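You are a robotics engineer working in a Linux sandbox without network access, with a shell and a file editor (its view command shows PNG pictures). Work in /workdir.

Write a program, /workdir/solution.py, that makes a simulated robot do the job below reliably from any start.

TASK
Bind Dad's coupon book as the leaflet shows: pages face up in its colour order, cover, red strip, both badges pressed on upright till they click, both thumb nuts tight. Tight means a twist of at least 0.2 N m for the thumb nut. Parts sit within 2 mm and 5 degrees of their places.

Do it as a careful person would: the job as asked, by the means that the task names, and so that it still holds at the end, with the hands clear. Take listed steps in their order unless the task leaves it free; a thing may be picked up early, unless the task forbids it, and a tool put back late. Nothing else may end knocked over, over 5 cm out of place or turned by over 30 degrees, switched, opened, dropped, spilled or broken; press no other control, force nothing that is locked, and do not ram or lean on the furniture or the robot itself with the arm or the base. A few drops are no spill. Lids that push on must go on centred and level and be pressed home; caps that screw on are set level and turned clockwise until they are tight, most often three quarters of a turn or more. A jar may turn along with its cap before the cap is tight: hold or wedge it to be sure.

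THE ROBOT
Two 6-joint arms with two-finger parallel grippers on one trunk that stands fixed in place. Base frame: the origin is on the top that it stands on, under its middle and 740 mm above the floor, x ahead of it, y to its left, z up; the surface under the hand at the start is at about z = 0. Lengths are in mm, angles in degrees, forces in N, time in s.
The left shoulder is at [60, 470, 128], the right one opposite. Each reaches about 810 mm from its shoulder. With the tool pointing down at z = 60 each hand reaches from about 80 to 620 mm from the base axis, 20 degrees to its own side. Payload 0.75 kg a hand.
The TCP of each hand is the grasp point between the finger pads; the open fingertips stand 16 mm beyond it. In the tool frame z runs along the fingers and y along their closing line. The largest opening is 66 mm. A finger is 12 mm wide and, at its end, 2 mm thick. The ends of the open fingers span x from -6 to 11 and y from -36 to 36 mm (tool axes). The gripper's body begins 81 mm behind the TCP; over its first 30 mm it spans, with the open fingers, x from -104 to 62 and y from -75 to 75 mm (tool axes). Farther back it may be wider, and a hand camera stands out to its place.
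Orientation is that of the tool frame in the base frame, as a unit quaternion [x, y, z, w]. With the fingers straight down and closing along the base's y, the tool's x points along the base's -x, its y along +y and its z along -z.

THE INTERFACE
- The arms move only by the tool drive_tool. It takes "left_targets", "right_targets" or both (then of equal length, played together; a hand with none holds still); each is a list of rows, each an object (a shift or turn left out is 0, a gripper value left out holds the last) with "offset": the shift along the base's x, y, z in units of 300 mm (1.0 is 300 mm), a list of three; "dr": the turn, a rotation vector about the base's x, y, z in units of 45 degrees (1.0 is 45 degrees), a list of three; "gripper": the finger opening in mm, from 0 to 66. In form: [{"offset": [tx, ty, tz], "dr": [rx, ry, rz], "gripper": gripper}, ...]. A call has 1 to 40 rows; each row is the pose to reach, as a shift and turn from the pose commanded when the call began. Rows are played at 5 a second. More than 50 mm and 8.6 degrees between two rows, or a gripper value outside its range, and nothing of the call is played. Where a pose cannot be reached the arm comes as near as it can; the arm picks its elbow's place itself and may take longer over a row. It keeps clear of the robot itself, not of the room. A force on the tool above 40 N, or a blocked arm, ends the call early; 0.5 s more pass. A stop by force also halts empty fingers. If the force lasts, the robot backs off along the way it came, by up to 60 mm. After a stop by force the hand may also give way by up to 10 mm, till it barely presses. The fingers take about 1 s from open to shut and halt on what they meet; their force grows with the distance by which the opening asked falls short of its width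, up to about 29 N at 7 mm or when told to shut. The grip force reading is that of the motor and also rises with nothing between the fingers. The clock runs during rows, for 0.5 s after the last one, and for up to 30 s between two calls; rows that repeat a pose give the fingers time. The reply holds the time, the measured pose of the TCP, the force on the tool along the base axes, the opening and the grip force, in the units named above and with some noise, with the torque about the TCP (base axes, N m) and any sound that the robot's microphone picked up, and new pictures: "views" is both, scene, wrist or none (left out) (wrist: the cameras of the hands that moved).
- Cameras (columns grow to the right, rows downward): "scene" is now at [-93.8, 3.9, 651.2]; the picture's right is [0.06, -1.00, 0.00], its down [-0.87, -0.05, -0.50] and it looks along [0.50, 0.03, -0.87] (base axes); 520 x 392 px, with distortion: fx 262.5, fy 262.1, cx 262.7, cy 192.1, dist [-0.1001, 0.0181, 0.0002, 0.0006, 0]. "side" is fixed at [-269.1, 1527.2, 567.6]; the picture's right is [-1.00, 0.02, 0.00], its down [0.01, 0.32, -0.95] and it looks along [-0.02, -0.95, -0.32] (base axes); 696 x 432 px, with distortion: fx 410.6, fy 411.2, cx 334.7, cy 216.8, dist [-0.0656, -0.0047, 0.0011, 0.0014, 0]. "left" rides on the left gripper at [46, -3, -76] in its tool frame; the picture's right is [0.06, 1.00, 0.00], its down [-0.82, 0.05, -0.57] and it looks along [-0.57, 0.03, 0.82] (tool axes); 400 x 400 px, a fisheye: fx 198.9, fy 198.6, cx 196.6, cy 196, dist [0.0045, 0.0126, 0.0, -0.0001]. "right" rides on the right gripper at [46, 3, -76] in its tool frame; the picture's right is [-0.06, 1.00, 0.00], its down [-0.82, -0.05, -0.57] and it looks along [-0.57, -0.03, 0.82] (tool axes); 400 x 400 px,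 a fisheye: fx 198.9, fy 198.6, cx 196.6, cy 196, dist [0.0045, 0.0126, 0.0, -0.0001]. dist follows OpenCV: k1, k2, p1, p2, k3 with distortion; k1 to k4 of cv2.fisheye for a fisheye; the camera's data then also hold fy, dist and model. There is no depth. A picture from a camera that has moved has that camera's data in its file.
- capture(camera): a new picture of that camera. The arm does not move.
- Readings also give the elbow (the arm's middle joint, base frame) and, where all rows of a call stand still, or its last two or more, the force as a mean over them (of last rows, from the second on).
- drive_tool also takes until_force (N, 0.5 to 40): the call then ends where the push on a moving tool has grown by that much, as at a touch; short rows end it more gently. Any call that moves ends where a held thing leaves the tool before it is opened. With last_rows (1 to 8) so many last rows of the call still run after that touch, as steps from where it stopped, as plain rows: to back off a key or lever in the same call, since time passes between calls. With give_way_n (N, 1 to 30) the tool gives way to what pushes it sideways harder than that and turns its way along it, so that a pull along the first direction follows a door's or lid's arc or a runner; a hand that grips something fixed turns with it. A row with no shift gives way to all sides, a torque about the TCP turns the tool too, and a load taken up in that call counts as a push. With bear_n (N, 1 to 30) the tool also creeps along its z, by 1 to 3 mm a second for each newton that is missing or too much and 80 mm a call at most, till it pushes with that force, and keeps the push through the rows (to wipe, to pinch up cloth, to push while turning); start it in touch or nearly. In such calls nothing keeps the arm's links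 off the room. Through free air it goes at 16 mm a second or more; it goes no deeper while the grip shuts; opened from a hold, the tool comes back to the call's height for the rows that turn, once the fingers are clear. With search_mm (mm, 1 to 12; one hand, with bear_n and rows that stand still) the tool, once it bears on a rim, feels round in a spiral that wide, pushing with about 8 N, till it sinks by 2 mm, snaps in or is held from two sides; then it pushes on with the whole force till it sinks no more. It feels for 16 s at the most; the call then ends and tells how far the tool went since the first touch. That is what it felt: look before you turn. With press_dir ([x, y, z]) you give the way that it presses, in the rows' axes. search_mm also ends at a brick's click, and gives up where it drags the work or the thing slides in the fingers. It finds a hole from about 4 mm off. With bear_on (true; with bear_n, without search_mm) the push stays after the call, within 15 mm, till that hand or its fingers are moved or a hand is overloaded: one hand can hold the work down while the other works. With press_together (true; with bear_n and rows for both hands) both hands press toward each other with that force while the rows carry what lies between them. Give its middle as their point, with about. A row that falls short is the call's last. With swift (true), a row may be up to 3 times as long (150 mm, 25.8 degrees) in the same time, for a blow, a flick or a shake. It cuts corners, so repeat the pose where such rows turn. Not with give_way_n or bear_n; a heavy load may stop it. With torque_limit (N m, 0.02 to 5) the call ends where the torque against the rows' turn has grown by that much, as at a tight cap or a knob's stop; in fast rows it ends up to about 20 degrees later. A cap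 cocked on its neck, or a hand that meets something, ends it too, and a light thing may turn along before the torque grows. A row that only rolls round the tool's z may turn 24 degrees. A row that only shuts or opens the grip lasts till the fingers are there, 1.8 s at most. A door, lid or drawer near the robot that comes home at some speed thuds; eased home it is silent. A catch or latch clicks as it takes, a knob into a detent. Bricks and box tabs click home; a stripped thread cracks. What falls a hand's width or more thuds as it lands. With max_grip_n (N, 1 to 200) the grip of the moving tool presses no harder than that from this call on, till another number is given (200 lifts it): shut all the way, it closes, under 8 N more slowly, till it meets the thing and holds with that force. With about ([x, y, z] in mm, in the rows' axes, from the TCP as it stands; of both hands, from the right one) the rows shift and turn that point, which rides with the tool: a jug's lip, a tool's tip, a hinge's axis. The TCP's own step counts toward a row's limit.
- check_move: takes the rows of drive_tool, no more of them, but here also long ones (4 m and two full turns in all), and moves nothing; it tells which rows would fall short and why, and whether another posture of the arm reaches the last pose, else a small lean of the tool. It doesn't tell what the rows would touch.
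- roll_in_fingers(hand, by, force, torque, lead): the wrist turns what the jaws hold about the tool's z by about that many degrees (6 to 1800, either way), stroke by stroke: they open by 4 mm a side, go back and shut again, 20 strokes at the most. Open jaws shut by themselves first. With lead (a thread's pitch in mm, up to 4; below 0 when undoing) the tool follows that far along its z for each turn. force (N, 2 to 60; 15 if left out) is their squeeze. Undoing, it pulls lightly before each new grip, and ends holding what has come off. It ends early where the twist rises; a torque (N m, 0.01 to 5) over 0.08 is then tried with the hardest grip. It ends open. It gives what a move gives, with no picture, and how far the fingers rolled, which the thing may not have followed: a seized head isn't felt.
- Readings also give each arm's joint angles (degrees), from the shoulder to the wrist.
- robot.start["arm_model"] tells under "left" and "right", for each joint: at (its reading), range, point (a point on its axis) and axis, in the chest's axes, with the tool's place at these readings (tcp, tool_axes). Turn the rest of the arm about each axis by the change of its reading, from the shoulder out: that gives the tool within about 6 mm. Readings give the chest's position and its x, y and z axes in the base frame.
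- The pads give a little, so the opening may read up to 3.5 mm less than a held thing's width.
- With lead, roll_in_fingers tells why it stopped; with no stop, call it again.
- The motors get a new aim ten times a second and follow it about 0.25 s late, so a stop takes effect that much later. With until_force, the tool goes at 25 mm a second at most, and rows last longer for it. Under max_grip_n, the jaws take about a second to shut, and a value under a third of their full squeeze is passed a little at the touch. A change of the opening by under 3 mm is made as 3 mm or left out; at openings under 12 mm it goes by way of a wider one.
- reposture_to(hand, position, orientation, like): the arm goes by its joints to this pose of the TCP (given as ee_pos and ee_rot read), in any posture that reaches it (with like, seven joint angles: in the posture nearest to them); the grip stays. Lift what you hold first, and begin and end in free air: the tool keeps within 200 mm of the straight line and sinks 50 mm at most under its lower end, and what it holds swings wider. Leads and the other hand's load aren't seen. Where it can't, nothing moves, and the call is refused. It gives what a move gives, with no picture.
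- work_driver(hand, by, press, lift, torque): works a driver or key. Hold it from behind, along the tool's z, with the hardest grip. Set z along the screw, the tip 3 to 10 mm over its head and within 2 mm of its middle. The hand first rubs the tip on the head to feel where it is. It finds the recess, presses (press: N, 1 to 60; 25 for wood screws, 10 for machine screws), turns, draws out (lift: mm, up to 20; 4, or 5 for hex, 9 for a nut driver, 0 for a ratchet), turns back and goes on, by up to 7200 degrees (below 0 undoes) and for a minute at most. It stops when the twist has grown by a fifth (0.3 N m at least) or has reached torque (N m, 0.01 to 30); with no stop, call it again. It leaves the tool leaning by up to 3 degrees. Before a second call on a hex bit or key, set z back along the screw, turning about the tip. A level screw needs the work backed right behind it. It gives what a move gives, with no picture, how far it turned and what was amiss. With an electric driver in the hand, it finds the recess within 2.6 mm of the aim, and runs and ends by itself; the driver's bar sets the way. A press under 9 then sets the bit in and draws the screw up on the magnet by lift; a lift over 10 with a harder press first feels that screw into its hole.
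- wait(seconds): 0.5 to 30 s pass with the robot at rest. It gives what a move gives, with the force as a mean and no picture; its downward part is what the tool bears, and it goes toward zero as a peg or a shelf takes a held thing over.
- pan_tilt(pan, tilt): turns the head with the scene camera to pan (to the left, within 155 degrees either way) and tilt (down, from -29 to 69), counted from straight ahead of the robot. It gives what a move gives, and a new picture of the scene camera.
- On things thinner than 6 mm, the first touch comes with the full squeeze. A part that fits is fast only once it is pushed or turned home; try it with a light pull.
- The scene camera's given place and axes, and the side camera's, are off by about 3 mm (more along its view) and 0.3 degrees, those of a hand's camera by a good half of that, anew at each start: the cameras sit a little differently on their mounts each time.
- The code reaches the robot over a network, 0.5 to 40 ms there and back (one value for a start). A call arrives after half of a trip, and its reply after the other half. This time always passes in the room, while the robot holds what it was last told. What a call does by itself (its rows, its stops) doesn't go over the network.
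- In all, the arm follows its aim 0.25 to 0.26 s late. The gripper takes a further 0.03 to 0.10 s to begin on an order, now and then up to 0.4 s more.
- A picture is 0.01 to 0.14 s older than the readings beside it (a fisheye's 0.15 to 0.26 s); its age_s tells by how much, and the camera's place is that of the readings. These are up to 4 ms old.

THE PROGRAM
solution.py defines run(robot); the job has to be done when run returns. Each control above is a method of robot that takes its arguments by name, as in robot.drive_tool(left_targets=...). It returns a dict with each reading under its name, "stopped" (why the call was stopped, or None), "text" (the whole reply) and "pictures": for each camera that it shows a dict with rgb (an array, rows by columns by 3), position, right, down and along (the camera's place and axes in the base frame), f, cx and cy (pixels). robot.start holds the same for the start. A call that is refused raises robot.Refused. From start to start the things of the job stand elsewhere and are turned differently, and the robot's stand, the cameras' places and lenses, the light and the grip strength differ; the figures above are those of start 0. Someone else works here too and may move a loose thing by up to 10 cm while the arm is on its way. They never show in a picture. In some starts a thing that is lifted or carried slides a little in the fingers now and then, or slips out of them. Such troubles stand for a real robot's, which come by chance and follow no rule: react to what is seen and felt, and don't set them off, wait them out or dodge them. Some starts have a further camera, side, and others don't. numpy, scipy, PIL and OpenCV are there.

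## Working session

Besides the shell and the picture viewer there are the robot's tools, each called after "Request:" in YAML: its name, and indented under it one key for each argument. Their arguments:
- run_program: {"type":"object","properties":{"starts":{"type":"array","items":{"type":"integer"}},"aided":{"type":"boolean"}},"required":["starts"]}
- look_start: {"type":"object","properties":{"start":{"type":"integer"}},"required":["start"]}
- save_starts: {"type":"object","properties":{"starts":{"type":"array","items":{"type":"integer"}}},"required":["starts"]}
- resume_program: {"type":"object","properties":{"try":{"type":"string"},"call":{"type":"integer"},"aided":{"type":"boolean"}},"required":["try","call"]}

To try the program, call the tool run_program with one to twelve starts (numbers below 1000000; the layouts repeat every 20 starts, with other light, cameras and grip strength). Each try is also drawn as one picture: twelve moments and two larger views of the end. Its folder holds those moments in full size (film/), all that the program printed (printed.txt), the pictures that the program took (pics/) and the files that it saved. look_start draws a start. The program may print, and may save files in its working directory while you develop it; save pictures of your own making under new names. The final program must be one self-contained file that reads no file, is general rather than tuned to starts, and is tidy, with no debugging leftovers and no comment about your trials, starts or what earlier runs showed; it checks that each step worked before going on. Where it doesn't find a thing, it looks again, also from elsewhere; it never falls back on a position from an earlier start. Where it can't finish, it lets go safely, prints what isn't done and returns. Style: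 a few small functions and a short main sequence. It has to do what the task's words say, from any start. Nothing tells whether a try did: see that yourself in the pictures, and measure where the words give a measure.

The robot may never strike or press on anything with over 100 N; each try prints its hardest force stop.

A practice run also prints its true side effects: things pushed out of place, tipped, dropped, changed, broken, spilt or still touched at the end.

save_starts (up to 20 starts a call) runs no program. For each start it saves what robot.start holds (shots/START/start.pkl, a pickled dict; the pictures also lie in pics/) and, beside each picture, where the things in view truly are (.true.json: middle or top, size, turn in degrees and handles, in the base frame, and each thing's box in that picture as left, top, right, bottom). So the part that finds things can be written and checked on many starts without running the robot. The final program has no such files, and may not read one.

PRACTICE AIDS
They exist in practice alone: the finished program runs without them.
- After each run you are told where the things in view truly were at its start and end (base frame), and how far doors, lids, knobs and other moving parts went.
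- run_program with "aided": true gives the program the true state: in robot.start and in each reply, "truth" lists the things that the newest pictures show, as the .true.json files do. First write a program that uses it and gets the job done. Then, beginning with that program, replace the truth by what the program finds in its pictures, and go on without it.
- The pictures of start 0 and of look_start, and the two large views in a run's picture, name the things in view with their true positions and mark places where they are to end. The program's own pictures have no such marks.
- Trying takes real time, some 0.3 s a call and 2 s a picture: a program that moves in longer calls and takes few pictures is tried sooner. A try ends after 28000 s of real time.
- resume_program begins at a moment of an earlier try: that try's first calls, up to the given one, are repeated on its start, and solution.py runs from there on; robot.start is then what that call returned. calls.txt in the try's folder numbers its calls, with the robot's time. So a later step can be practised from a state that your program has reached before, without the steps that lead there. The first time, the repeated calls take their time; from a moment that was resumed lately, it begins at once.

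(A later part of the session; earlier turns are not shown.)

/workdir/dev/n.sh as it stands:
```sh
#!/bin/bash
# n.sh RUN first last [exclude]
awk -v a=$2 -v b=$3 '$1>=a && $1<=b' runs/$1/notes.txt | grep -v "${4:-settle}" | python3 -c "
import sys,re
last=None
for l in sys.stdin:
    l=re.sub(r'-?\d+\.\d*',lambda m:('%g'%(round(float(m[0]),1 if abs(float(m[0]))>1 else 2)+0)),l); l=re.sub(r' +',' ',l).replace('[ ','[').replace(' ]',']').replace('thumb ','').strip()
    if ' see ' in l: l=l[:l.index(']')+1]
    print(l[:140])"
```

Request:
run_program:
  starts: [121,124,132,133,134,135,136,137,138,139,140,141]

```text
start 121: the program ran to its end; ended at 1201 s after 534 calls; force stops 0; side effects: none; picture: runs/046_start121/film.png
truly, at the start (base frame, mm): book back board middle [250.0, -65.0, 23.0], turned -1.0 degrees; coupon page middle [335.0, 332.0, 20.0], turned -91.0 degrees; coupon page middle [369.0, 193.0, 20.0], turned -1.0 degrees; coupon page middle [433.0, -323.0, 20.0], turned -89.0 degrees; coupon page middle [245.0, 334.0, 20.0], turned -91.0 degrees; coupon page middle [253.0, -327.0, 20.0], turned -89.0 degrees; coupon page middle [425.0, 331.0, 20.0], turned -91.0 degrees; book front board middle [343.0, -319.0, 22.0], turned -89.0 degrees; spine strip middle [340.0, -212.0, 21.0], turned 1.0 degrees; star badge middle [233.0, 195.0, 11.0], turned -91.0 degrees; thumb nut middle [216.0, -192.0, 13.0], turned -51.0 degrees; heart badge middle [439.0, -159.0, 11.0], turned -89.0 degrees; thumb nut middle [334.0, -161.0, 13.0], turned -89.0 degrees; cover tray middle [341.0, -274.0, 9.0], turned -89.0 degrees; page tray middle [335.0, 288.0, 9.0], turned -91.0 degrees; coupon book leaflet middle [622.0, 21.0, 133.0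], turned -89.0 degrees
truly, at the end (base frame, mm): book back board middle [233.0, 6.0, 23.0], turned 179.0 degrees; coupon page middle [233.0, 6.0, 9.0], turned 180.0 degrees; coupon page middle [233.0, 5.0, 12.0], turned 179.0 degrees; coupon page middle [233.0, 5.0, 15.0], turned 180.0 degrees; coupon page middle [233.0, 6.0, 18.0], turned 179.0 degrees; coupon page middle [233.0, 5.0, 21.0], turned 179.0 degrees; coupon page middle [233.0, 5.0, 24.0], turned 179.0 degrees; book front board middle [240.0, 5.0, 29.0], turned 179.0 degrees; spine strip middle [239.0, -15.0, 31.0], turned 179.0 degrees; star badge middle [294.0, 16.0, 33.0], turned 178.0 degrees; thumb nut middle [216.0, -192.0, 13.0], turned -51.0 degrees; heart badge middle [186.0, 19.0, 33.0], turned -176.0 degrees; thumb nut middle [334.0, -161.0, 13.0], turned -89.0 degrees; page tray middle [335.0, 288.0, 9.0], turned -91.0 degrees; cover tray middle [341.0, -274.0, 9.0], turned -89.0 degrees; red t-shirt middle [629.0, 410.0, 35.0], its own corners (two of the hem, then the upper outer ends) [[548.0, 415.0, 2.0], [624.0, 433.0, 1.0], [645.0, 312.0, 1.0], [568.0, 483.0, 3.0]], the middle of its top edge [721.0, 357.0, 2.0], 17% lying open
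Not done: heart badge, first thumb nut, second thumb nut (the heart badge does not get into its plac

start 124: the program ran to its end; ended at 2630 s after 1362 calls; force stops 0; side effects: none; picture: runs/046_start124/film.png
truly, at the start (base frame, mm): book back board middle [269.0, 91.0, 23.0], turned 26.0 degrees; coupon page middle [355.0, 367.0, 20.0], turned -90.0 degrees; coupon page middle [392.0, 228.0, 20.0], turned 0.0 degrees; coupon page middle [440.0, -316.0, 20.0], turned -91.0 degrees; coupon page middle [265.0, 366.0, 20.0], turned -90.0 degrees; coupon page middle [260.0, -313.0, 20.0], turned -91.0 degrees; coupon page middle [445.0, 368.0, 20.0], turned -90.0 degrees; book front board middle [350.0, -308.0, 22.0], turned -91.0 degrees; spine strip middle [352.0, -202.0, 21.0], turned -1.0 degrees; star badge middle [256.0, 227.0, 11.0], turned -90.0 degrees; thumb nut middle [240.0, -173.0, 13.0], turned -5.0 degrees; heart badge middle [453.0, -153.0, 11.0], turned -91.0 degrees; thumb nut middle [349.0, -150.0, 13.0], turned -91.0 degrees; page tray middle [355.0, 323.0, 9.0], turned -90.0 degrees; coupon book leaflet middle [615.0, 20.0, 133.0], turned -90.0 degrees; cover tray middle [351.0, -263.0, 9.0], turned -91.0 degrees
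truly, at the end (base frame, mm): book back board middle [244.0, -3.0, 23.0], turned 179.0 degrees; coupon page middle [244.0, -4.0, 9.0], turned 179.0 degrees; coupon page middle [244.0, -3.0, 12.0], turned 179.0 degrees; coupon page middle [244.0, -4.0, 15.0], turned 179.0 degrees; coupon page middle [244.0, -4.0, 18.0], turned 179.0 degrees; coupon page middle [244.0, -4.0, 21.0], turned 179.0 degrees; coupon page middle [245.0, -4.0, 24.0], turned 179.0 degrees; book front board middle [251.0, -4.0, 30.0], turned 179.0 degrees; spine strip middle [251.0, -23.0, 31.0], turned 179.0 degrees; star badge middle [305.0, 7.0, 34.0], turned 179.0 degrees; thumb nut middle [295.0, -24.0, 41.0], turned -68.0 degrees; heart badge middle [197.0, 9.0, 34.0], turned 180.0 degrees; thumb nut middle [205.0, -22.0, 41.0], turned -136.0 degrees; page tray middle [355.0, 323.0, 9.0], turned -90.0 degrees; cover tray middle [351.0, -263.0, 9.0], turned -91.0 degrees; red t-shirt middle [629.0, 410.0, 35.0], its own corners (two of the hem, then the upper outer ends) [[548.0, 415.0, 2.0], [624.0, 433.0, 1.0], [645.0, 312.0, 1.0], [568.0, 483.0, 3.0]], the middle of its top edge [721.0, 357.0, 2.0], 17% lying open
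truly, parts that move: blue gift mailer front wall turns from 90 (shut) to 0 (open) degrees: 0 at the start, 0 to 0 on the way, 0 at the end
first thumb nut: stopped in row 3 (right hand): the held thing left the tool
first thumb nut: stopped in row 3 (right hand): the held thing left the tool
first thumb nut: stopped in row 3 (right hand): the held thing left the tool
first thumb nut: tight at 0.29 N m
second thumb nut: tight at 0.38 N m
The book is bound.

start 132: the program ran to its end; ended at 2162 s after 1166 calls; force stops 0; side effects: none; picture: runs/046_start132/film.png
truly, at the start (base frame, mm): book back board middle [282.0, 6.0, 23.0], turned 163.0 degrees; coupon page middle [340.0, 351.0, 20.0], turned -91.0 degrees; coupon page middle [375.0, 212.0, 20.0], turned -1.0 degrees; coupon page middle [445.0, -331.0, 20.0], turned -90.0 degrees; coupon page middle [250.0, 352.0, 20.0], turned -91.0 degrees; coupon page middle [265.0, -331.0, 20.0], turned -90.0 degrees; coupon page middle [430.0, 351.0, 20.0], turned -91.0 degrees; book front board middle [355.0, -325.0, 22.0], turned -90.0 degrees; spine strip middle [355.0, -218.0, 21.0], turned 0.0 degrees; star badge middle [239.0, 213.0, 11.0], turned -91.0 degrees; thumb nut middle [294.0, -164.0, 13.0], turned 28.0 degrees; heart badge middle [455.0, -167.0, 11.0], turned -90.0 degrees; thumb nut middle [350.0, -167.0, 13.0], turned -90.0 degrees; page tray middle [339.0, 307.0, 9.0], turned -91.0 degrees; cover tray middle [355.0, -280.0, 9.0], turned -90.0 degrees; coupon book leaflet middle [618.0, 28.0, 133.0], turned -90.0 degrees
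truly, at the end (base frame, mm): book back board middle [248.0, -1.0, 23.0], turned 175.0 degrees; coupon page middle [248.0, -2.0, 9.0], turned 175.0 degrees; coupon page middle [248.0, -1.0, 12.0], turned 175.0 degrees; coupon page middle [248.0, -2.0, 15.0], turned 175.0 degrees; coupon page middle [248.0, -1.0, 18.0], turned 175.0 degrees; coupon page middle [249.0, -1.0, 21.0], turned 175.0 degrees; coupon page middle [249.0, -2.0, 24.0], turned 175.0 degrees; book front board middle [255.0, -3.0, 30.0], turned 175.0 degrees; spine strip middle [253.0, -22.0, 31.0], turned 175.0 degrees; star badge middle [310.0, 4.0, 33.0], turned 175.0 degrees; thumb nut middle [208.0, -18.0, 41.0], turned -146.0 degrees; heart badge middle [202.0, 14.0, 34.0], turned 175.0 degrees; thumb nut middle [297.0, -26.0, 41.0], turned -146.0 degrees; page tray middle [339.0, 307.0, 9.0], turned -91.0 degrees; cover tray middle [355.0, -280.0, 9.0], turned -90.0 degrees; red t-shirt middle [629.0, 410.0, 35.0], its own corners (two of the hem, then the upper outer ends) [[548.0, 415.0, 2.0], [624.0, 433.0, 1.0], [645.0, 312.0, 1.0], [568.0, 483.0, 3.0]], the middle of its top edge [721.0, 357.0, 2.0], 17% lying open
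truly, parts that move: blue gift mailer front wall turns from 90 (shut) to 0 (open) degrees: 0 at the start, 0 to 0 on the way, 0 at the end; blue gift mailer right front ear turns from 90 (shut) to 0 (open) degrees: -0 at the start, -0 to -0 on the way, -0 at the end
back board: stopped in row 4 (left hand): the held thing left the tool
first thumb nut: stopped in row 2 (right hand): the held thing left the tool
first thumb nut: tight at 0.36 N m
second thumb nut: tight at 0.40 N m
The book is bound.

start 133: the program ran to its end; ended at 2132 s after 1129 calls; force stops 0; side effects: none; picture: runs/046_start133/film.png
truly, at the start (base frame, mm): book back board middle [322.0, -12.0, 23.0], turned -81.0 degrees; coupon page middle [341.0, 343.0, 20.0], turned -92.0 degrees; coupon page middle [372.0, 203.0, 20.0], turned -2.0 degrees; coupon page middle [437.0, -327.0, 20.0], turned -91.0 degrees; coupon page middle [251.0, 346.0, 20.0], turned -92.0 degrees; coupon page middle [257.0, -325.0, 20.0], turned -91.0 degrees; coupon page middle [431.0, 340.0, 20.0], turned -92.0 degrees; book front board middle [347.0, -320.0, 22.0], turned -91.0 degrees; spine strip middle [348.0, -213.0, 21.0], turned -1.0 degrees; star badge middle [236.0, 207.0, 11.0], turned -92.0 degrees; thumb nut middle [259.0, -161.0, 13.0], turned -91.0 degrees; heart badge middle [449.0, -163.0, 11.0], turned -91.0 degrees; thumb nut middle [344.0, -162.0, 13.0], turned -91.0 degrees; page tray middle [339.0, 299.0, 9.0], turned -92.0 degrees; cover tray middle [347.0, -275.0, 9.0], turned -91.0 degrees; coupon book leaflet middle [618.0, 34.0, 133.0], turned -90.0 degrees
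truly, at the end (base frame, mm): book back board middle [236.0, -4.0, 23.0], turned 171.0 degrees; coupon page middle [237.0, -4.0, 9.0], turned 171.0 degrees; coupon page middle [236.0, -5.0, 12.0], turned 171.0 degrees; coupon page middle [236.0, -4.0, 15.0], turned 171.0 degrees; coupon page middle [236.0, -5.0, 18.0], turned 171.0 degrees; coupon page middle [236.0, -5.0, 21.0], turned 171.0 degrees; coupon page middle [235.0, -4.0, 24.0], turned 171.0 degrees; book front board middle [242.0, -6.0, 30.0], turned 171.0 degrees; spine strip middle [239.0, -24.0, 31.0], turned 171.0 degrees; star badge middle [297.0, -2.0, 34.0], turned 171.0 degrees; thumb nut middle [194.0, -18.0, 41.0], turned -145.0 degrees; heart badge middle [190.0, 15.0, 34.0], turned 171.0 degrees; thumb nut middle [283.0, -32.0, 41.0], turned -142.0 degrees; page tray middle [339.0, 299.0, 9.0], turned -92.0 degrees; cover tray middle [348.0, -275.0, 9.0], turned -91.0 degrees; red t-shirt middle [629.0, 410.0, 35.0], its own corners (two of the hem, then the upper outer ends) [[548.0, 415.0, 2.0], [624.0, 433.0, 1.0], [645.0, 312.0, 1.0], [568.0, 483.0, 3.0]], the middle of its top edge [721.0, 357.0, 2.0], 17% lying open
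truly, parts that move: blue gift mailer front wall turns from 90 (shut) to 0 (open) degrees: 0 at the start, 0 to 0 on the way, 0 at the end
first thumb nut: tight at 0.35 N m
second thumb nut: tight at 0.37 N m
The book is bound.

start 134: the program ran to its end; ended at 2092 s after 1130 calls; force stops 0; side effects: none; picture: runs/046_start134/film.png
truly, at the start (base frame, mm): book back board middle [372.0, 36.0, 23.0], turned -176.0 degrees; coupon page middle [338.0, 330.0, 20.0], turned -98.0 degrees; coupon page middle [355.0, 188.0, 20.0], turned -8.0 degrees; coupon page middle [429.0, -316.0, 20.0], turned -90.0 degrees; coupon page middle [249.0, 342.0, 20.0], turned -98.0 degrees; coupon page middle [249.0, -315.0, 20.0], turned -90.0 degrees; coupon page middle [427.0, 319.0, 20.0], turned -98.0 degrees; book front board middle [339.0, -310.0, 22.0], turned -90.0 degrees; spine strip middle [340.0, -203.0, 21.0], turned 0.0 degrees; star badge middle [220.0, 206.0, 11.0], turned -98.0 degrees; thumb nut middle [244.0, -170.0, 13.0], turned 93.0 degrees; heart badge middle [440.0, -153.0, 11.0], turned -90.0 degrees; thumb nut middle [335.0, -152.0, 13.0], turned -90.0 degrees; page tray middle [332.0, 287.0, 9.0], turned -98.0 degrees; cover tray middle [339.0, -265.0, 9.0], turned -90.0 degrees; coupon book leaflet middle [615.0, 20.0, 133.0], turned -90.0 degrees
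truly, at the end (base frame, mm): book back board middle [238.0, -3.0, 23.0], turned 169.0 degrees; coupon page middle [238.0, -3.0, 9.0], turned 168.0 degrees; coupon page middle [238.0, -3.0, 12.0], turned 169.0 degrees; coupon page middle [238.0, -3.0, 15.0], turned 169.0 degrees; coupon page middle [238.0, -3.0, 18.0], turned 169.0 degrees; coupon page middle [238.0, -3.0, 21.0], turned 170.0 degrees; coupon page middle [239.0, -3.0, 24.0], turned 169.0 degrees; book front board middle [245.0, -5.0, 30.0], turned 169.0 degrees; spine strip middle [241.0, -24.0, 31.0], turned 169.0 degrees; star badge middle [300.0, -4.0, 34.0], turned 170.0 degrees; thumb nut middle [284.0, -33.0, 41.0], turned 42.0 degrees; heart badge middle [194.0, 17.0, 34.0], turned 169.0 degrees; thumb nut middle [196.0, -15.0, 41.0], turned 165.0 degrees; page tray middle [332.0, 287.0, 9.0], turned -98.0 degrees; cover tray middle [339.0, -265.0, 9.0], turned -90.0 degrees; red t-shirt middle [629.0, 410.0, 35.0], its own corners (two of the hem, then the upper outer ends) [[548.0, 415.0, 2.0], [624.0, 433.0, 1.0], [645.0, 312.0, 1.0], [568.0, 483.0, 3.0]], the middle of its top edge [721.0, 357.0, 2.0], 17% lying open
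truly, parts that move: blue gift mailer front wall turns from 90 (shut) to 0 (open) degrees: 0 at the start, 0 to 0 on the way, 0 at the end; blue gift mailer right front ear turns from 90 (shut) to 0 (open) degrees: -0 at the start, -0 to -0 on the way, -0 at the end
red page: stopped in row 28 (left hand): the held thing left the tool
first thumb nut: tight at 0.39 N m
second thumb nut: tight at 0.35 N m
The book is bound.

start 135: the program ran to its end; ended at 5093 s after 4591 calls; force stops 0; side effects: none; picture: runs/046_start135/film.png
truly, at the start (base frame, mm): book back board middle [289.0, -46.0, 23.0], turned -78.0 degrees; coupon page middle [345.0, 269.0, 20.0], turned -88.0 degrees; coupon page middle [385.0, 131.0, 20.0], turned 2.0 degrees; coupon page middle [445.0, -431.0, 20.0], turned -90.0 degrees; coupon page middle [255.0, 267.0, 20.0], turned -88.0 degrees; coupon page middle [265.0, -431.0, 20.0], turned -90.0 degrees; coupon page middle [435.0, 272.0, 20.0], turned -88.0 degrees; book front board middle [355.0, -425.0, 22.0], turned -90.0 degrees; spine strip middle [355.0, -318.0, 21.0], turned 0.0 degrees; star badge middle [249.0, 128.0, 11.0], turned -88.0 degrees; thumb nut middle [165.0, -350.0, 7.0], turned -157.0 degrees; heart badge middle [455.0, -267.0, 11.0], turned -90.0 degrees; thumb nut middle [350.0, -267.0, 13.0], turned -90.0 degrees; page tray middle [347.0, 225.0, 9.0], turned -88.0 degrees; coupon book leaflet middle [615.0, -80.0, 133.0], turned -90.0 degrees; cover tray middle [355.0, -380.0, 9.0], turned -90.0 degrees
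truly, at the end (base frame, mm): book back board middle [245.0, -31.0, 23.0], turned 166.0 degrees; coupon page middle [245.0, -30.0, 9.0], turned 166.0 degrees; coupon page middle [245.0, -30.0, 12.0], turned 166.0 degrees; coupon page middle [245.0, -30.0, 15.0], turned 166.0 degrees; coupon page middle [246.0, -30.0, 18.0], turned 166.0 degrees; coupon page middle [245.0, -31.0, 21.0], turned 166.0 degrees; coupon page middle [245.0, -32.0, 24.0], turned 166.0 degrees; book front board middle [251.0, -33.0, 30.0], turned 166.0 degrees; spine strip middle [247.0, -52.0, 31.0], turned 167.0 degrees; star badge middle [307.0, -34.0, 33.0], turned 167.0 degrees; thumb nut middle [290.0, -62.0, 41.0], turned 165.0 degrees; heart badge middle [202.0, -9.0, 34.0], turned 167.0 degrees; thumb nut middle [202.0, -41.0, 41.0], turned -141.0 degrees; cover tray middle [355.0, -380.0, 9.0], turned -90.0 degrees; page tray middle [347.0, 225.0, 9.0], turned -88.0 degrees; napkin middle [642.0, -423.0, 22.0], its own corners [[614.0, -323.0, 1.0], [655.0, -447.0, 1.0], [661.0, -528.0, 1.0], [585.0, -359.0, 1.0]], 24% lying open
truly, parts that move: blue gift mailer right front ear turns from 90 (shut) to 0 (open) degrees: -0 at the start, -0 to -0 on the way, -0 at the end; blue gift mailer front wall turns from 90 (shut) to 0 (open) degrees: 0 at the start, 0 to 0 on the way, 0 at the end; blue gift mailer right inner wall turns from 90 (shut) to 0 (open) degrees: 0 at the start, 0 to 0 on the way, 0 at the end
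green page: stopped in row 13 (left hand): the held thing left the tool
first thumb nut: tight at 0.37 N m
second thumb nut: tight at 0.39 N m
The book is bound.

start 136: the program ran to its end; ended at 2699 s after 1410 calls; force stops 0; side effects: none; picture: runs/046_start136/film.png
truly, at the start (base frame, mm): book back board middle [316.0, 37.0, 23.0], turned 163.0 degrees; coupon page middle [351.0, 366.0, 20.0], turned -89.0 degrees; coupon page middle [389.0, 227.0, 20.0], turned 1.0 degrees; coupon page middle [445.0, -331.0, 20.0], turned -90.0 degrees; coupon page middle [261.0, 364.0, 20.0], turned -89.0 degrees; coupon page middle [265.0, -331.0, 20.0], turned -90.0 degrees; coupon page middle [441.0, 367.0, 20.0], turned -89.0 degrees; book front board middle [355.0, -325.0, 22.0], turned -90.0 degrees; spine strip middle [355.0, -218.0, 21.0], turned 0.0 degrees; star badge middle [253.0, 225.0, 11.0], turned -89.0 degrees; thumb nut middle [195.0, -163.0, 7.0], turned -49.0 degrees; heart badge middle [455.0, -167.0, 11.0], turned -90.0 degrees; thumb nut middle [350.0, -167.0, 13.0], turned -90.0 degrees; page tray middle [352.0, 322.0, 9.0], turned -89.0 degrees; cover tray middle [355.0, -280.0, 9.0], turned -90.0 degrees; red t-shirt middle [629.0, 410.0, 35.0], its own corners (two of the hem, then the upper outer ends) [[548.0, 415.0, 2.0], [624.0, 433.0, 1.0], [645.0, 312.0, 1.0], [568.0, 483.0, 3.0]], the middle of its top edge [721.0, 357.0, 2.0], 17% lying open
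truly, at the end (base frame, mm): book back board middle [243.0, 0.0, 23.0], turned 171.0 degrees; coupon page middle [244.0, 0.0, 9.0], turned 172.0 degrees; coupon page middle [244.0, 0.0, 12.0], turned 172.0 degrees; coupon page middle [244.0, 0.0, 15.0], turned 171.0 degrees; coupon page middle [244.0, 0.0, 18.0], turned 171.0 degrees; coupon page middle [244.0, -1.0, 21.0], turned 171.0 degrees; coupon page middle [244.0, 0.0, 24.0], turned 172.0 degrees; book front board middle [249.0, -1.0, 30.0], turned 172.0 degrees; spine strip middle [246.0, -20.0, 31.0], turned 172.0 degrees; star badge middle [304.0, 4.0, 34.0], turned 172.0 degrees; thumb nut middle [291.0, -27.0, 41.0], turned -121.0 degrees; heart badge middle [197.0, 18.0, 34.0], turned 170.0 degrees; thumb nut middle [202.0, -14.0, 41.0], turned -145.0 degrees; page tray middle [352.0, 322.0, 9.0], turned -89.0 degrees; cover tray middle [356.0, -279.0, 9.0], turned -90.0 degrees; red t-shirt middle [629.0, 410.0, 35.0], its own corners (two of the hem, then the upper outer ends) [[548.0, 415.0, 2.0], [624.0, 433.0, 1.0], [645.0, 312.0, 1.0], [568.0, 483.0, 3.0]], the middle of its top edge [721.0, 357.0, 2.0], 17% lying open
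truly, parts that move: blue gift mailer front wall turns from 90 (shut) to 0 (open) degrees: 0 at the start, 0 to 0 on the way, 0 at the end
star badge: the star badge has moved
star badge: the star badge does not go on
first thumb nut: stopped in row 6 (right hand): the held thing left the tool
first thumb nut: something beside the first thumb nut is in the way
first thumb nut: something beside the first thumb nut is in the way
first thumb nut: stopped in row 6 (right hand): the held thing left the tool
first thumb nut: something beside the first thumb nut is in the way
first thumb nut: tight at 0.38 N m
second thumb nut: tight at 0.37 N m
The book is bound.

start 137: the program ran to its end; ended at 1449 s after 599 calls; force stops 0; side effects: none; picture: runs/046_start137/film.png
truly, at the start (base frame, mm): book back board middle [380.0, 48.0, 23.0], turned 25.0 degrees; coupon page middle [338.0, 365.0, 20.0], turned -96.0 degrees; coupon page middle [358.0, 223.0, 20.0], turned -6.0 degrees; coupon page middle [419.0, -330.0, 20.0], turned -93.0 degrees; coupon page middle [249.0, 375.0, 20.0], turned -96.0 degrees; coupon page middle [239.0, -322.0, 20.0], turned -93.0 degrees; coupon page middle [428.0, 355.0, 20.0], turned -96.0 degrees; book front board middle [329.0, -320.0, 22.0], turned -93.0 degrees; spine strip middle [334.0, -213.0, 21.0], turned -3.0 degrees; star badge middle [223.0, 238.0, 11.0], turned -96.0 degrees; thumb nut middle [226.0, -175.0, 13.0], turned -64.0 degrees; heart badge middle [436.0, -167.0, 11.0], turned -93.0 degrees; thumb nut middle [331.0, -162.0, 13.0], turned -93.0 degrees; page tray middle [333.0, 321.0, 9.0], turned -96.0 degrees; cover tray middle [331.0, -275.0, 9.0], turned -93.0 degrees; coupon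 book leaflet middle [619.0, 3.0, 133.0], turned -86.0 degrees
truly, at the end (base frame, mm): book back board middle [52.0, -197.0, 26.0], turned 90.0 degrees; coupon page middle [56.0, -196.0, 25.0], turned 90.0 degrees; coupon page middle [358.0, 223.0, 20.0], turned -6.0 degrees; coupon page middle [419.0, -330.0, 20.0], turned -93.0 degrees; coupon page middle [249.0, 375.0, 20.0], turned -96.0 degrees; coupon page middle [239.0, -322.0, 20.0], turned -93.0 degrees; coupon page middle [428.0, 355.0, 20.0], turned -96.0 degrees; book front board middle [329.0, -320.0, 22.0], turned -93.0 degrees; spine strip middle [334.0, -213.0, 21.0], turned -3.0 degrees; star badge middle [223.0, 238.0, 11.0], turned -96.0 degrees; thumb nut middle [226.0, -175.0, 13.0], turned -64.0 degrees; heart badge middle [436.0, -167.0, 11.0], turned -93.0 degrees; thumb nut middle [331.0, -162.0, 13.0], turned -93.0 degrees; page tray middle [333.0, 321.0, 9.0], turned -96.0 degrees; cover tray middle [331.0, -275.0, 9.0], turned -93.0 degrees; red t-shirt middle [629.0, 410.0, 35.0], its own corners (two of the hem, then the upper outer ends) [[548.0, 415.0, 2.0], [624.0, 433.0, 1.0], [645.0, 312.0, 1.0], [568.0, 483.0, 3.0]], the middle of its top edge [721.0, 357.0, 2.0], 17% lying open
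red page: the red page does not lie flat
red page: the red page has slipped out
red page: the red page lies face down
red page: the red page is not to be seen
red page: the red page is not to be seen
red page: the red page is not to be seen
red page: the red page is not to be seen
red page: the red page is not to be seen
red page: the red page is not to be seen
Not done: red page, orange page, yellow page, green page, blue page, white page, cover, strip, star

start 138: the program ran to its end; ended at 2310 s after 1220 calls; force stops 0; side effects: none; picture: runs/046_start138/film.png
truly, at the start (base frame, mm): book back board middle [389.0, 1.0, 23.0], turned -127.0 degrees; coupon page middle [351.0, 370.0, 20.0], turned -93.0 degrees; coupon page middle [379.0, 229.0, 20.0], turned -3.0 degrees; coupon page middle [445.0, -331.0, 20.0], turned -90.0 degrees; coupon page middle [261.0, 375.0, 20.0], turned -93.0 degrees; coupon page middle [265.0, -331.0, 20.0], turned -90.0 degrees; coupon page middle [441.0, 365.0, 20.0], turned -93.0 degrees; book front board middle [355.0, -325.0, 22.0], turned -90.0 degrees; spine strip middle [355.0, -218.0, 21.0], turned 0.0 degrees; star badge middle [243.0, 236.0, 11.0], turned -93.0 degrees; thumb nut middle [183.0, -186.0, 7.0], turned 38.0 degrees; heart badge middle [455.0, -167.0, 11.0], turned -90.0 degrees; thumb nut middle [350.0, -167.0, 13.0], turned -90.0 degrees; page tray middle [348.0, 326.0, 9.0], turned -93.0 degrees; cover tray middle [355.0, -280.0, 9.0], turned -90.0 degrees; coupon book leaflet middle [619.0, 77.0, 133.0], turned -88.0 degrees
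truly, at the end (base frame, mm): book back board middle [233.0, -5.0, 23.0], turned 172.0 degrees; coupon page middle [233.0, -5.0, 9.0], turned 172.0 degrees; coupon page middle [234.0, -5.0, 12.0], turned 171.0 degrees; coupon page middle [234.0, -6.0, 15.0], turned 172.0 degrees; coupon page middle [233.0, -6.0, 18.0], turned 172.0 degrees; coupon page middle [234.0, -5.0, 21.0], turned 172.0 degrees; coupon page middle [234.0, -6.0, 24.0], turned 172.0 degrees; book front board middle [240.0, -7.0, 30.0], turned 172.0 degrees; spine strip middle [237.0, -26.0, 31.0], turned 173.0 degrees; star badge middle [295.0, -2.0, 34.0], turned 173.0 degrees; thumb nut middle [281.0, -32.0, 41.0], turned 173.0 degrees; heart badge middle [188.0, 12.0, 34.0], turned 173.0 degrees; thumb nut middle [192.0, -20.0, 41.0], turned 86.0 degrees; page tray middle [349.0, 328.0, 9.0], turned -94.0 degrees; cover tray middle [355.0, -280.0, 9.0], turned -90.0 degrees; red t-shirt middle [629.0, 410.0, 35.0], its own corners (two of the hem, then the upper outer ends) [[548.0, 415.0, 2.0], [624.0, 433.0, 1.0], [645.0, 312.0, 1.0], [568.0, 483.0, 3.0]], the middle of its top edge [721.0, 357.0, 2.0], 17% lying open
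first thumb nut: stopped in row 3 (right hand): the held thing left the tool
first thumb nut: tight at 0.44 N m
second thumb nut: tight at 0.41 N m
The book is bound.

start 139: the program ran to its end; ended at 2058 s after 1101 calls; force stops 0; side effects: none; picture: runs/046_start139/film.png
truly, at the start (base frame, mm): book back board middle [336.0, 13.0, 23.0], turned 132.0 degrees; coupon page middle [354.0, 350.0, 20.0], turned -91.0 degrees; coupon page middle [387.0, 210.0, 20.0], turned -1.0 degrees; coupon page middle [445.0, -331.0, 20.0], turned -90.0 degrees; coupon page middle [264.0, 352.0, 20.0], turned -91.0 degrees; coupon page middle [265.0, -331.0, 20.0], turned -90.0 degrees; coupon page middle [444.0, 348.0, 20.0], turned -91.0 degrees; book front board middle [355.0, -325.0, 22.0], turned -90.0 degrees; spine strip middle [355.0, -218.0, 21.0], turned 0.0 degrees; star badge middle [251.0, 213.0, 11.0], turned -91.0 degrees; thumb nut middle [265.0, -167.0, 13.0], turned -90.0 degrees; heart badge middle [455.0, -167.0, 11.0], turned -90.0 degrees; thumb nut middle [350.0, -167.0, 13.0], turned -90.0 degrees; cover tray middle [355.0, -280.0, 9.0], turned -90.0 degrees; page tray middle [353.0, 306.0, 9.0], turned -91.0 degrees; coupon book leaflet middle [622.0, 17.0, 133.0], turned -90.0 degrees
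truly, at the end (base frame, mm): book back board middle [241.0, 0.0, 23.0], turned 173.0 degrees; coupon page middle [241.0, 0.0, 9.0], turned 172.0 degrees; coupon page middle [241.0, 0.0, 12.0], turned 172.0 degrees; coupon page middle [241.0, 0.0, 15.0], turned 172.0 degrees; coupon page middle [241.0, 0.0, 18.0], turned 172.0 degrees; coupon page middle [242.0, 0.0, 21.0], turned 173.0 degrees; coupon page middle [241.0, -1.0, 24.0], turned 173.0 degrees; book front board middle [247.0, -1.0, 30.0], turned 173.0 degrees; spine strip middle [244.0, -21.0, 31.0], turned 173.0 degrees; star badge middle [302.0, 4.0, 34.0], turned 173.0 degrees; thumb nut middle [199.0, -15.0, 41.0], turned -134.0 degrees; heart badge middle [195.0, 17.0, 34.0], turned 173.0 degrees; thumb nut middle [289.0, -26.0, 41.0], turned -135.0 degrees; page tray middle [353.0, 306.0, 9.0], turned -91.0 degrees; cover tray middle [355.0, -280.0, 9.0], turned -90.0 degrees; red t-shirt middle [629.0, 410.0, 35.0], its own corners (two of the hem, then the upper outer ends) [[548.0, 415.0, 2.0], [624.0, 433.0, 1.0], [645.0, 312.0, 1.0], [568.0, 483.0, 3.0]], the middle of its top edge [721.0, 357.0, 2.0], 17% lying open
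yellow page: the right hand does not come to rest where it should
first thumb nut: tight at 0.35 N m
second thumb nut: tight at 0.47 N m
The book is bound.

start 140: the program ran to its end; ended at 2081 s after 1103 calls; force stops 0; side effects: none; picture: runs/046_start140/film.png
truly, at the start (base frame, mm): book back board middle [318.0, 81.0, 23.0], turned -31.0 degrees; coupon page middle [339.0, 404.0, 20.0], turned -88.0 degrees; coupon page middle [380.0, 267.0, 20.0], turned 2.0 degrees; coupon page middle [445.0, -281.0, 20.0], turned -90.0 degrees; coupon page middle [249.0, 401.0, 20.0], turned -88.0 degrees; coupon page middle [265.0, -281.0, 20.0], turned -90.0 degrees; coupon page middle [429.0, 408.0, 20.0], turned -88.0 degrees; book front board middle [355.0, -275.0, 22.0], turned -90.0 degrees; spine strip middle [355.0, -168.0, 21.0], turned 0.0 degrees; star badge middle [244.0, 261.0, 11.0], turned -88.0 degrees; thumb nut middle [169.0, -262.0, 7.0], turned 20.0 degrees; heart badge middle [455.0, -117.0, 11.0], turned -90.0 degrees; thumb nut middle [350.0, -117.0, 13.0], turned -90.0 degrees; page tray middle [341.0, 360.0, 9.0], turned -88.0 degrees; cover tray middle [355.0, -230.0, 9.0], turned -90.0 degrees; coupon book leaflet middle [621.0, 55.0, 133.0], turned -88.0 degrees
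truly, at the end (base frame, mm): book back board middle [229.0, 4.0, 23.0], turned 176.0 degrees; coupon page middle [229.0, 4.0, 9.0], turned 176.0 degrees; coupon page middle [230.0, 4.0, 12.0], turned 176.0 degrees; coupon page middle [230.0, 3.0, 15.0], turned 176.0 degrees; coupon page middle [230.0, 4.0, 18.0], turned 176.0 degrees; coupon page middle [229.0, 4.0, 21.0], turned 176.0 degrees; coupon page middle [229.0, 3.0, 24.0], turned 176.0 degrees; book front board middle [236.0, 3.0, 30.0], turned 176.0 degrees; spine strip middle [233.0, -16.0, 31.0], turned 176.0 degrees; star badge middle [290.0, 12.0, 34.0], turned 176.0 degrees; thumb nut middle [278.0, -20.0, 41.0], turned 174.0 degrees; heart badge middle [182.0, 19.0, 34.0], turned 177.0 degrees; thumb nut middle [189.0, -13.0, 41.0], turned -127.0 degrees; page tray middle [340.0, 362.0, 9.0], turned -88.0 degrees; cover tray middle [355.0, -230.0, 9.0], turned -90.0 degrees; red t-shirt middle [629.0, 460.0, 35.0], its own corners (two of the hem, then the upper outer ends) [[548.0, 465.0, 2.0], [624.0, 483.0, 1.0], [645.0, 362.0, 1.0], [568.0, 533.0, 3.0]], the middle of its top edge [720.0, 407.0, 2.0], 17% lying open
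first thumb nut: tight at 0.41 N m
second thumb nut: tight at 0.33 N m
The book is bound.

start 141: the program ran to its end; ended at 2225 s after 1171 calls; force stops 0; side effects: none; picture: runs/046_start141/film.png
truly, at the start (base frame, mm): book back board middle [250.0, -65.0, 23.0], turned -1.0 degrees; coupon page middle [335.0, 332.0, 20.0], turned -91.0 degrees; coupon page middle [369.0, 193.0, 20.0], turned -1.0 degrees; coupon page middle [433.0, -323.0, 20.0], turned -89.0 degrees; coupon page middle [245.0, 334.0, 20.0], turned -91.0 degrees; coupon page middle [253.0, -327.0, 20.0], turned -89.0 degrees; coupon page middle [425.0, 331.0, 20.0], turned -91.0 degrees; book front board middle [343.0, -319.0, 22.0], turned -89.0 degrees; spine strip middle [340.0, -212.0, 21.0], turned 1.0 degrees; star badge middle [233.0, 195.0, 11.0], turned -91.0 degrees; thumb nut middle [216.0, -192.0, 13.0], turned -51.0 degrees; heart badge middle [439.0, -159.0, 11.0], turned -89.0 degrees; thumb nut middle [334.0, -161.0, 13.0], turned -89.0 degrees; cover tray middle [341.0, -274.0, 9.0], turned -89.0 degrees; page tray middle [335.0, 288.0, 9.0], turned -91.0 degrees; coupon book leaflet middle [622.0, 21.0, 133.0], turned -89.0 degrees
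truly, at the end (base frame, mm): book back board middle [230.0, -3.0, 23.0], turned 170.0 degrees; coupon page middle [229.0, -3.0, 9.0], turned 169.0 degrees; coupon page middle [229.0, -3.0, 12.0], turned 169.0 degrees; coupon page middle [229.0, -3.0, 15.0], turned 170.0 degrees; coupon page middle [229.0, -2.0, 18.0], turned 170.0 degrees; coupon page middle [230.0, -3.0, 21.0], turned 169.0 degrees; coupon page middle [230.0, -4.0, 24.0], turned 170.0 degrees; book front board middle [236.0, -5.0, 30.0], turned 170.0 degrees; spine strip middle [233.0, -24.0, 31.0], turned 170.0 degrees; star badge middle [291.0, -3.0, 34.0], turned 170.0 degrees; thumb nut middle [188.0, -16.0, 41.0], turned -94.0 degrees; heart badge middle [185.0, 16.0, 34.0], turned 169.0 degrees; thumb nut middle [276.0, -32.0, 41.0], turned -137.0 degrees; page tray middle [335.0, 288.0, 9.0], turned -91.0 degrees; cover tray middle [341.0, -274.0, 9.0], turned -89.0 degrees; red t-shirt middle [629.0, 410.0, 35.0], its own corners (two of the hem, then the upper outer ends) [[548.0, 415.0, 2.0], [624.0, 433.0, 1.0], [645.0, 312.0, 1.0], [568.0, 483.0, 3.0]], the middle of its top edge [721.0, 357.0, 2.0], 17% lying open
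heart badge: the heart badge has moved
first thumb nut: tight at 0.34 N m
second thumb nut: tight at 0.32 N m
The book is bound.
```

```bash
cd /workdir; X="settle\|sink\|  see \|facing\|ease\|scene"; dev/n.sh 046_start137 55 175 "$X" | head -50; echo; dev/n.sh 046_start121 0 600 "settle\|  see \|facing\|ease\|scene" | grep -A32 -m1 "===== heart"; echo; awk '{print $2}' runs/046_start135/notes.txt | sort | uniq -c | sort -rn | head -3; grep "=====" runs/046_start135/notes.txt | awk '{printf "%s %s %s; ", $1,$3,$4}'
```

```text
55 measured back board 0.97 [230.2 8.1 9] 179.8 [0.93 0.43]
55 SEATED? back board [1.2 0.67 0.96 0 0 -0.2]
55 CHECKPOINT 1
55 ===== red page left 143.8
59 measured red page 0.97 [339.3 375.1 20.9] 83 [0.05 0.14]
63 measured back board 0.97 [230 8.1 8.9] 179.8 [0.35 0.04]
63 SEATED? red page [103.3 367.1 9 0 0 83.3]
71 gripped red page 56.8 [-3.1 -0.21 10.1 -0.1 -0.2 179.8]
74 held red page 0.96 [-3.2 0.1 11 0.19 0.38 179.9]
81 held red page 0.96 [-3.2 0.07 11 0.22 0.32 179.8]
81 PROBE red page -7.6 [0.3 0.23 -7.7 0.06 0.14 -0.04]
89 measured red page 0.96 [237.6 5.8 28.7] 179.4 [0.38 23.7]
89 SEATED? red page [1.9 -2.5 16.9 -24.4 0.54 -0.41]
90 covers -1
90 LIFT red page 25.4 [1.9 -2.5 16.9 -24.4 0.54 -0.41]
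95 bear 11 [1.2, -1.9, 7.6] [236.4 -8.2 32.5]
101 measured red page 0.96 [238.4 0.63 25.2] 179.5 [0.01 22.7]
101 SEATED? red page [2.6 -7.6 13.4 -23.3 0.14 -0.34]
101 PRINT red page: the red page does not lie flat
101 ===== red page left 243.1
105 measured red page 0.96 [238.3 0.65 25.1] 179.5 [-0.52 22.7]
105 SEATED? red page [2.5 -7.6 13.3 -23.4 -0.38 -0.47]
113 gripped red page 58.9 [-1.5 -4.5 5 -0.42 0.1 -179.7]
116 PRINT red page: the red page has slipped out
118 ===== red page right 93.5
125 measured red page 0.49 [221.1 -23.8 47] 85.7 [0.65 -40.9]
127 measured red page 0.49 [226.8 -26.1 26.4] 85.8 [0.36 40.8]
129 SEARCH red page [204.4 -24.3 9 0 0 -63]
135 measured red page 0.49 [207 -15.7 43.8] -89.3 [14.3 51.7]
137 measured red page 0.43 [228.7 -27.1 26.6] -94.2 [0.29 -32.8]
139 SEARCH red page [438 362 9 0 0 75]
150 SEARCH red page [222.4 -20.3 9 0 0 72]
156 measured red page 0.32 [212.9 -29.9 38.9] 86.2 [-2.2 -47.3]
158 measured red page 0.46 [227.1 -30.9 30.6] 85.8 [-0.18 42.5]
160 SEARCH red page [258 400 9 0 0 78]
171 SEARCH red page [204.4 -24.3 9 0 0 -60]

410 ===== heart badge right 838.1
415 measured heart badge 0.98 [438.1 -162.6 16.1] 2.2 [0.01 -0.01]
419 measured strip 1 [239.6 -19.5 34.5] 179.7 [0.11 -0.03]
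419 SEATED? heart badge [252.3 -175.4 -22.4 0 0 92.5]
425 sink 15.2 0.5 3.3
427 gripped heart badge 20.8 [-1.8 0.73 5.2 0.25 -0.19 -16]
428 held heart badge 0.93 [-1.8 0.02 5.2 0.24 -0.19 -16.6]
431 held heart badge 0.93 [-1.7 0.05 5.1 0.24 -0.18 -16.8]
431 base 0.98 [0.04 0.11 0.08 0.01 -0.01 0.55]
435 sink 10.2 1.2 4.5
436 sink 4.5 5.7 7.9
437 sink 3.9 9.6 13.7
438 held heart badge 0.93 [-2.4 0.1 5.2 0.27 -0.16 -32.8]
438 PROBE heart badge -3.5 [0.34 3.3 -3.5 1.1 -0.04 -16]
441 held heart badge 0.93 [-2.4 0.12 4.9 0.27 -0.16 -32.5]
441 base 0.88 [0.21 0.26 -0.07 -0.02 0.01 -0.05]
449 sink 8.7 -0.31 4.3
450 sink 4.3 4 8.9
451 sink 4 8 15.4
452 held heart badge 0.93 [-2.4 0.12 5.1 0.28 -0.16 -32.7]
452 PROBE heart badge -3.3 [0.9 2.4 -3.3 0.59 -0.28 -0.07]
453 bear 17 [0.8, 6, 15.6] [188.7 15.8 33.9]
454 bear 23 [-1.9, -4.7, 20.3] [188.8 16.2 33.1]
455 TEXT heard: snap
455 bear 28 [-0.6, -2.3, 26.6] [188.6 15.1 29.3]
458 PRESSED True
462 measured heart badge 1 [185.2 16.2 37.6] -85.3 [0.03 0]
462 SEATED? heart badge [-1.2 0.62 -0.7 0 0 6]
462 ===== heart badge left 913.6
467 measured heart badge 1 [182.8 13.3 36.5] -85.2 [0.01 -0.01]
471 measured strip 0.98 [235.4 -20.9 33.5] 178.6 [0.09 0]
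471 SEATED? heart badge [0.54 0.8 -1 0 0 6.2]
471 ===== heart badge left 1045.5

   3617 sink
   3529 TEXT
    278 see
34 back board; 56 red page; 92 orange page; 127 yellow page; 164 green page; 188 green page; 217 blue page; 250 white page; 285 cover right; 319 strip right; 352 star badge; 389 heart badge; 426 first thumb; 4273 second thumb; 
```

```bash
cd /workdir && grep -E "^[0-9]+ +(sink|TEXT)" runs/046_start135/notes.txt | awk '$1>450' | sed -n '1,14p;200,201p;7000,7001p' | cut -c1-220; dev/n.sh 046_start135 445 4272 "settle\|sink\|  see \|TEXT\|twisted" | head -12;  X="settle\|sink\|  see \|facing\|ease\|scene\|held\|base"; dev/n.sh 046_start136 340 720 "$X" | grep -A62 -m1 "===== star"
```

```text
451 TEXT right hand out of reach, approached as far as the arm can: row 2 (row 2: the arm would meet the robot's body; short by 5.0 mm and 0.0 degrees)
451    sink 20.18 0.0 4.5
452 TEXT right hand out of reach, approached as far as the arm can: row 2 (row 2: the arm would meet the robot's body; short by 5.0 mm and 0.0 degrees)
452    sink 20.18 0.0 4.0
453 TEXT right hand out of reach, approached as far as the arm can: row 2 (row 2: the arm would meet the robot's body; short by 5.0 mm and 0.0 degrees)
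453    sink 20.18 0.0 5.6
454 TEXT right hand out of reach, approached as far as the arm can: row 1 (row 1: the arm would meet the robot's body; short by 3.0 mm and 0.0 degrees)
454    sink 20.18 0.0 4.5
455 TEXT right hand out of reach, approached as far as the arm can: row 2 (row 2: the arm would meet the robot's body; short by 6.0 mm and 0.0 degrees)
455    sink 20.18 0.0 5.0
456 TEXT right hand out of reach, approached as far as the arm can: row 1 (row 1: the arm would meet the robot's body; short by 3.0 mm and 0.0 degrees)
456    sink 20.18 0.0 4.8
457 TEXT right hand out of reach, approached as far as the arm can: row 2 (row 2: the arm would meet the robot's body; short by 6.0 mm and 0.0 degrees)
457    sink 20.18 0.0 5.2
550    sink 20.08 0.0 5.2
551 TEXT right hand out of reach, approached as far as the arm can: row 2 (row 2: the arm would meet the robot's body; short by 5.0 mm and 0.0 degrees)
3950    sink 19.07 0.0 2.0
3951 TEXT right hand out of reach, approached as far as the arm can: row 1 (row 1: the arm would meet the robot's body; short by 3.0 mm and 0.0 degrees)
3973 gripped first nut 23.1 [-4 0 12.1 -0.09 0.41 -14.9]
3974 held first nut 0.87 [-3.1 -0.03 12.3 -0.08 0.4 -14.6]
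3977 held first nut 0.9 [-3.2 0.06 12.4 -0.08 0.4 -13.6]
3986 held first nut 0.93 [-3.2 -0.09 12.3 0 0 1.4]
3986 PROBE first nut -8.2 [0.01 -0.02 -8.2 -0.21 -0.19 1.5]
3988 ease [0.6, 1.9, 7] [284.2 -37.9 40.9]
3994 measured first nut 0.98 [280.9 -37.7 52.7] 179.8 [-0.01 -0.01]
3994 SEATED? first nut [0.39 0.6 4.1 0 0 1.5]
4002 gripped first nut 23.1 [-0.58 0.47 6.9 0.35 0.14 130.1]
4007 bear 11 [-2, 2, 9.9] [190.1 -11.4 40]
4007 steadied [-0.48 -1.5 1.8 17 -52.9 -133.1] [82.6 16.6 114.8 -62.9 21.5 -92.2]
4087 measured first nut 1 [280.6 -41.4 52] 178.6 [0 0]
386 ===== star badge left 641.4
391 measured star badge 1 [255.1 222.3 13.4] 0.47 [-0.02 0]
395 measured strip 0.94 [235.7 -11.8 33.2] -179.4 [-0.06 0]
395 SEATED? star badge [-34.2 201.5 -23.7 0 0 89.8]
398 PRINT star badge: the star badge has moved
398 ===== star badge left 861.7
402 measured star badge 0.98 [311.8 281.5 15.3] -0.46 [-0.03 0]
406 measured strip 0.92 [235.6 -11.7 33.3] -179.3 [-0.11 0]
406 SEATED? star badge [22.6 260.6 -22 0 0 88.8]
416 gripped star badge 21 [-0.91 0.38 5.9 -0.11 -0.22 90]
429 PROBE star badge -0.1 [3.1 -1.2 -0.1 -0.49 -0.37 0.01]
438 PROBE star badge -1.2 [1.5 -0.24 -1.2 -0.27 -0.34 -0.59]
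447 PROBE star badge -0.83 [0.54 -0.42 -0.83 -0.39 -0.32 -0.28]
455 PROBE star badge -1.6 [1.4 -0.02 -1.6 -0.44 -0.73 -11.3]
466 PROBE star badge -1.1 [1.7 -1.1 -1.1 -0.22 -0.24 -1.6]
481 PROBE star badge -1 [1.5 -0.66 -1 -0.42 -0.39 -0.84]
490 PROBE star badge -1.5 [0.4 -1.3 -1.5 -0.2 -0.27 -0.32]
503 PROBE star badge -1.4 [1.7 -0.45 -1.4 -0.54 -0.32 0.71]
513 PROBE star badge -1 [2 -1.8 -1 -0.56 -0.34 2.2]
525 PROBE star badge -1.7 [0.61 -1.4 -1.7 -0.7 -0.17 0.08]
539 PROBE star badge -1.6 [1.6 -1.7 -1.6 -0.58 -0.17 0.38]
548 PROBE star badge -1.6 [1.2 -0.59 -1.6 -0.26 0.07 -0.21]
549 PRINT star badge: the star badge does not go on
554 ===== star badge left 1203.4
558 measured star badge 1 [311.2 281.4 13.3] -0.5 [-0.02 0]
562 measured strip 1 [241 -12.2 33.6] 178.9 [0.01 0]
562 SEATED? star badge [15.6 262.7 -24.3 0 0 90.6]
571 gripped star badge 21.1 [-0.82 -1.4 6.3 0.12 0.07 -45.8]
583 PROBE star badge -5 [1.4 -0.91 -5 -0.35 -0.54 -0.08]
584 bear 17 [-1.4, 2.2, 14.1] [297.8 16.9 30.1]
585 TEXT heard: snap
585 bear 23 [-2.8, 1, 24.8] [297.6 17.2 29.1]
588 PRESSED True
592 measured star badge 1 [297.2 21.6 38.9] -91 [-0.01 0]
592 SEATED? star badge [1.1 3.6 1.3 0 0 0.33]
592 CHECKPOINT 10
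592 ===== heart badge right 838.9
597 measured heart badge 0.98 [456.1 -167.1 14.2] 0.32 [0.02 0]
601 measured strip 0.97 [242.8 -9.1 33.5] -179.9 [0.03 -0.01]
601 SEATED? heart badge [267.3 -189.9 -23.3 0 0 90.2]
608 gripped heart badge 20.7 [-0.51 0.21 5 -0.32 -0.05 -14.5]
626 PROBE heart badge -4.2 [-0.6 0.48 -4.2 0.37 -0.07 -1.5]
627 TEXT heard: snap
627 bear 17 [2, 6.3, 18.1] [188.9 22.7 29.2]
630 PRESSED True
634 measured heart badge 1 [188.9 23.7 36.9] -91.4 [0.03 0]
634 SEATED? heart badge [-0.28 1.2 -0.41 0 0 -1.3]
634 CHECKPOINT 11
634 ===== first nut right 1366.7
638 measured first nut 1 [195.6 -163.2 13] 0.64 [-0.02 0.01]
640 hub 22.8 43.8
644 measured star badge 1 [297 23.7 38.1] -90.1 [0.01 0]
648 measured heart badge 1 [188.8 24 36.3] -91.1 [0.02 0]
648 SEATED? first nut [-92.3 -154.9 -34.2 0 0 -179.2]
658 gripped first nut 23.1 [-1.7 0.78 10.1 -0.19 -0.24 165]
662 ===== first nut right 1418.2
666 measured first nut 0.99 [195 -160.7 12.8] 2.6 [-0.01 0.01]
668 hub 22.6 44.8
672 measured star badge 1 [297 23.8 38.1] -90.3 [0 0]
676 measured heart badge 1 [188.6 23.8 36.9] -91.7 [0.02 0]
676 SEATED? first nut [-92.7 -152.5 -34.7 0 0 -177.3]
684 PRINT first nut: something beside the first nut is in the way
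684 ===== first nut right 1463.8
```

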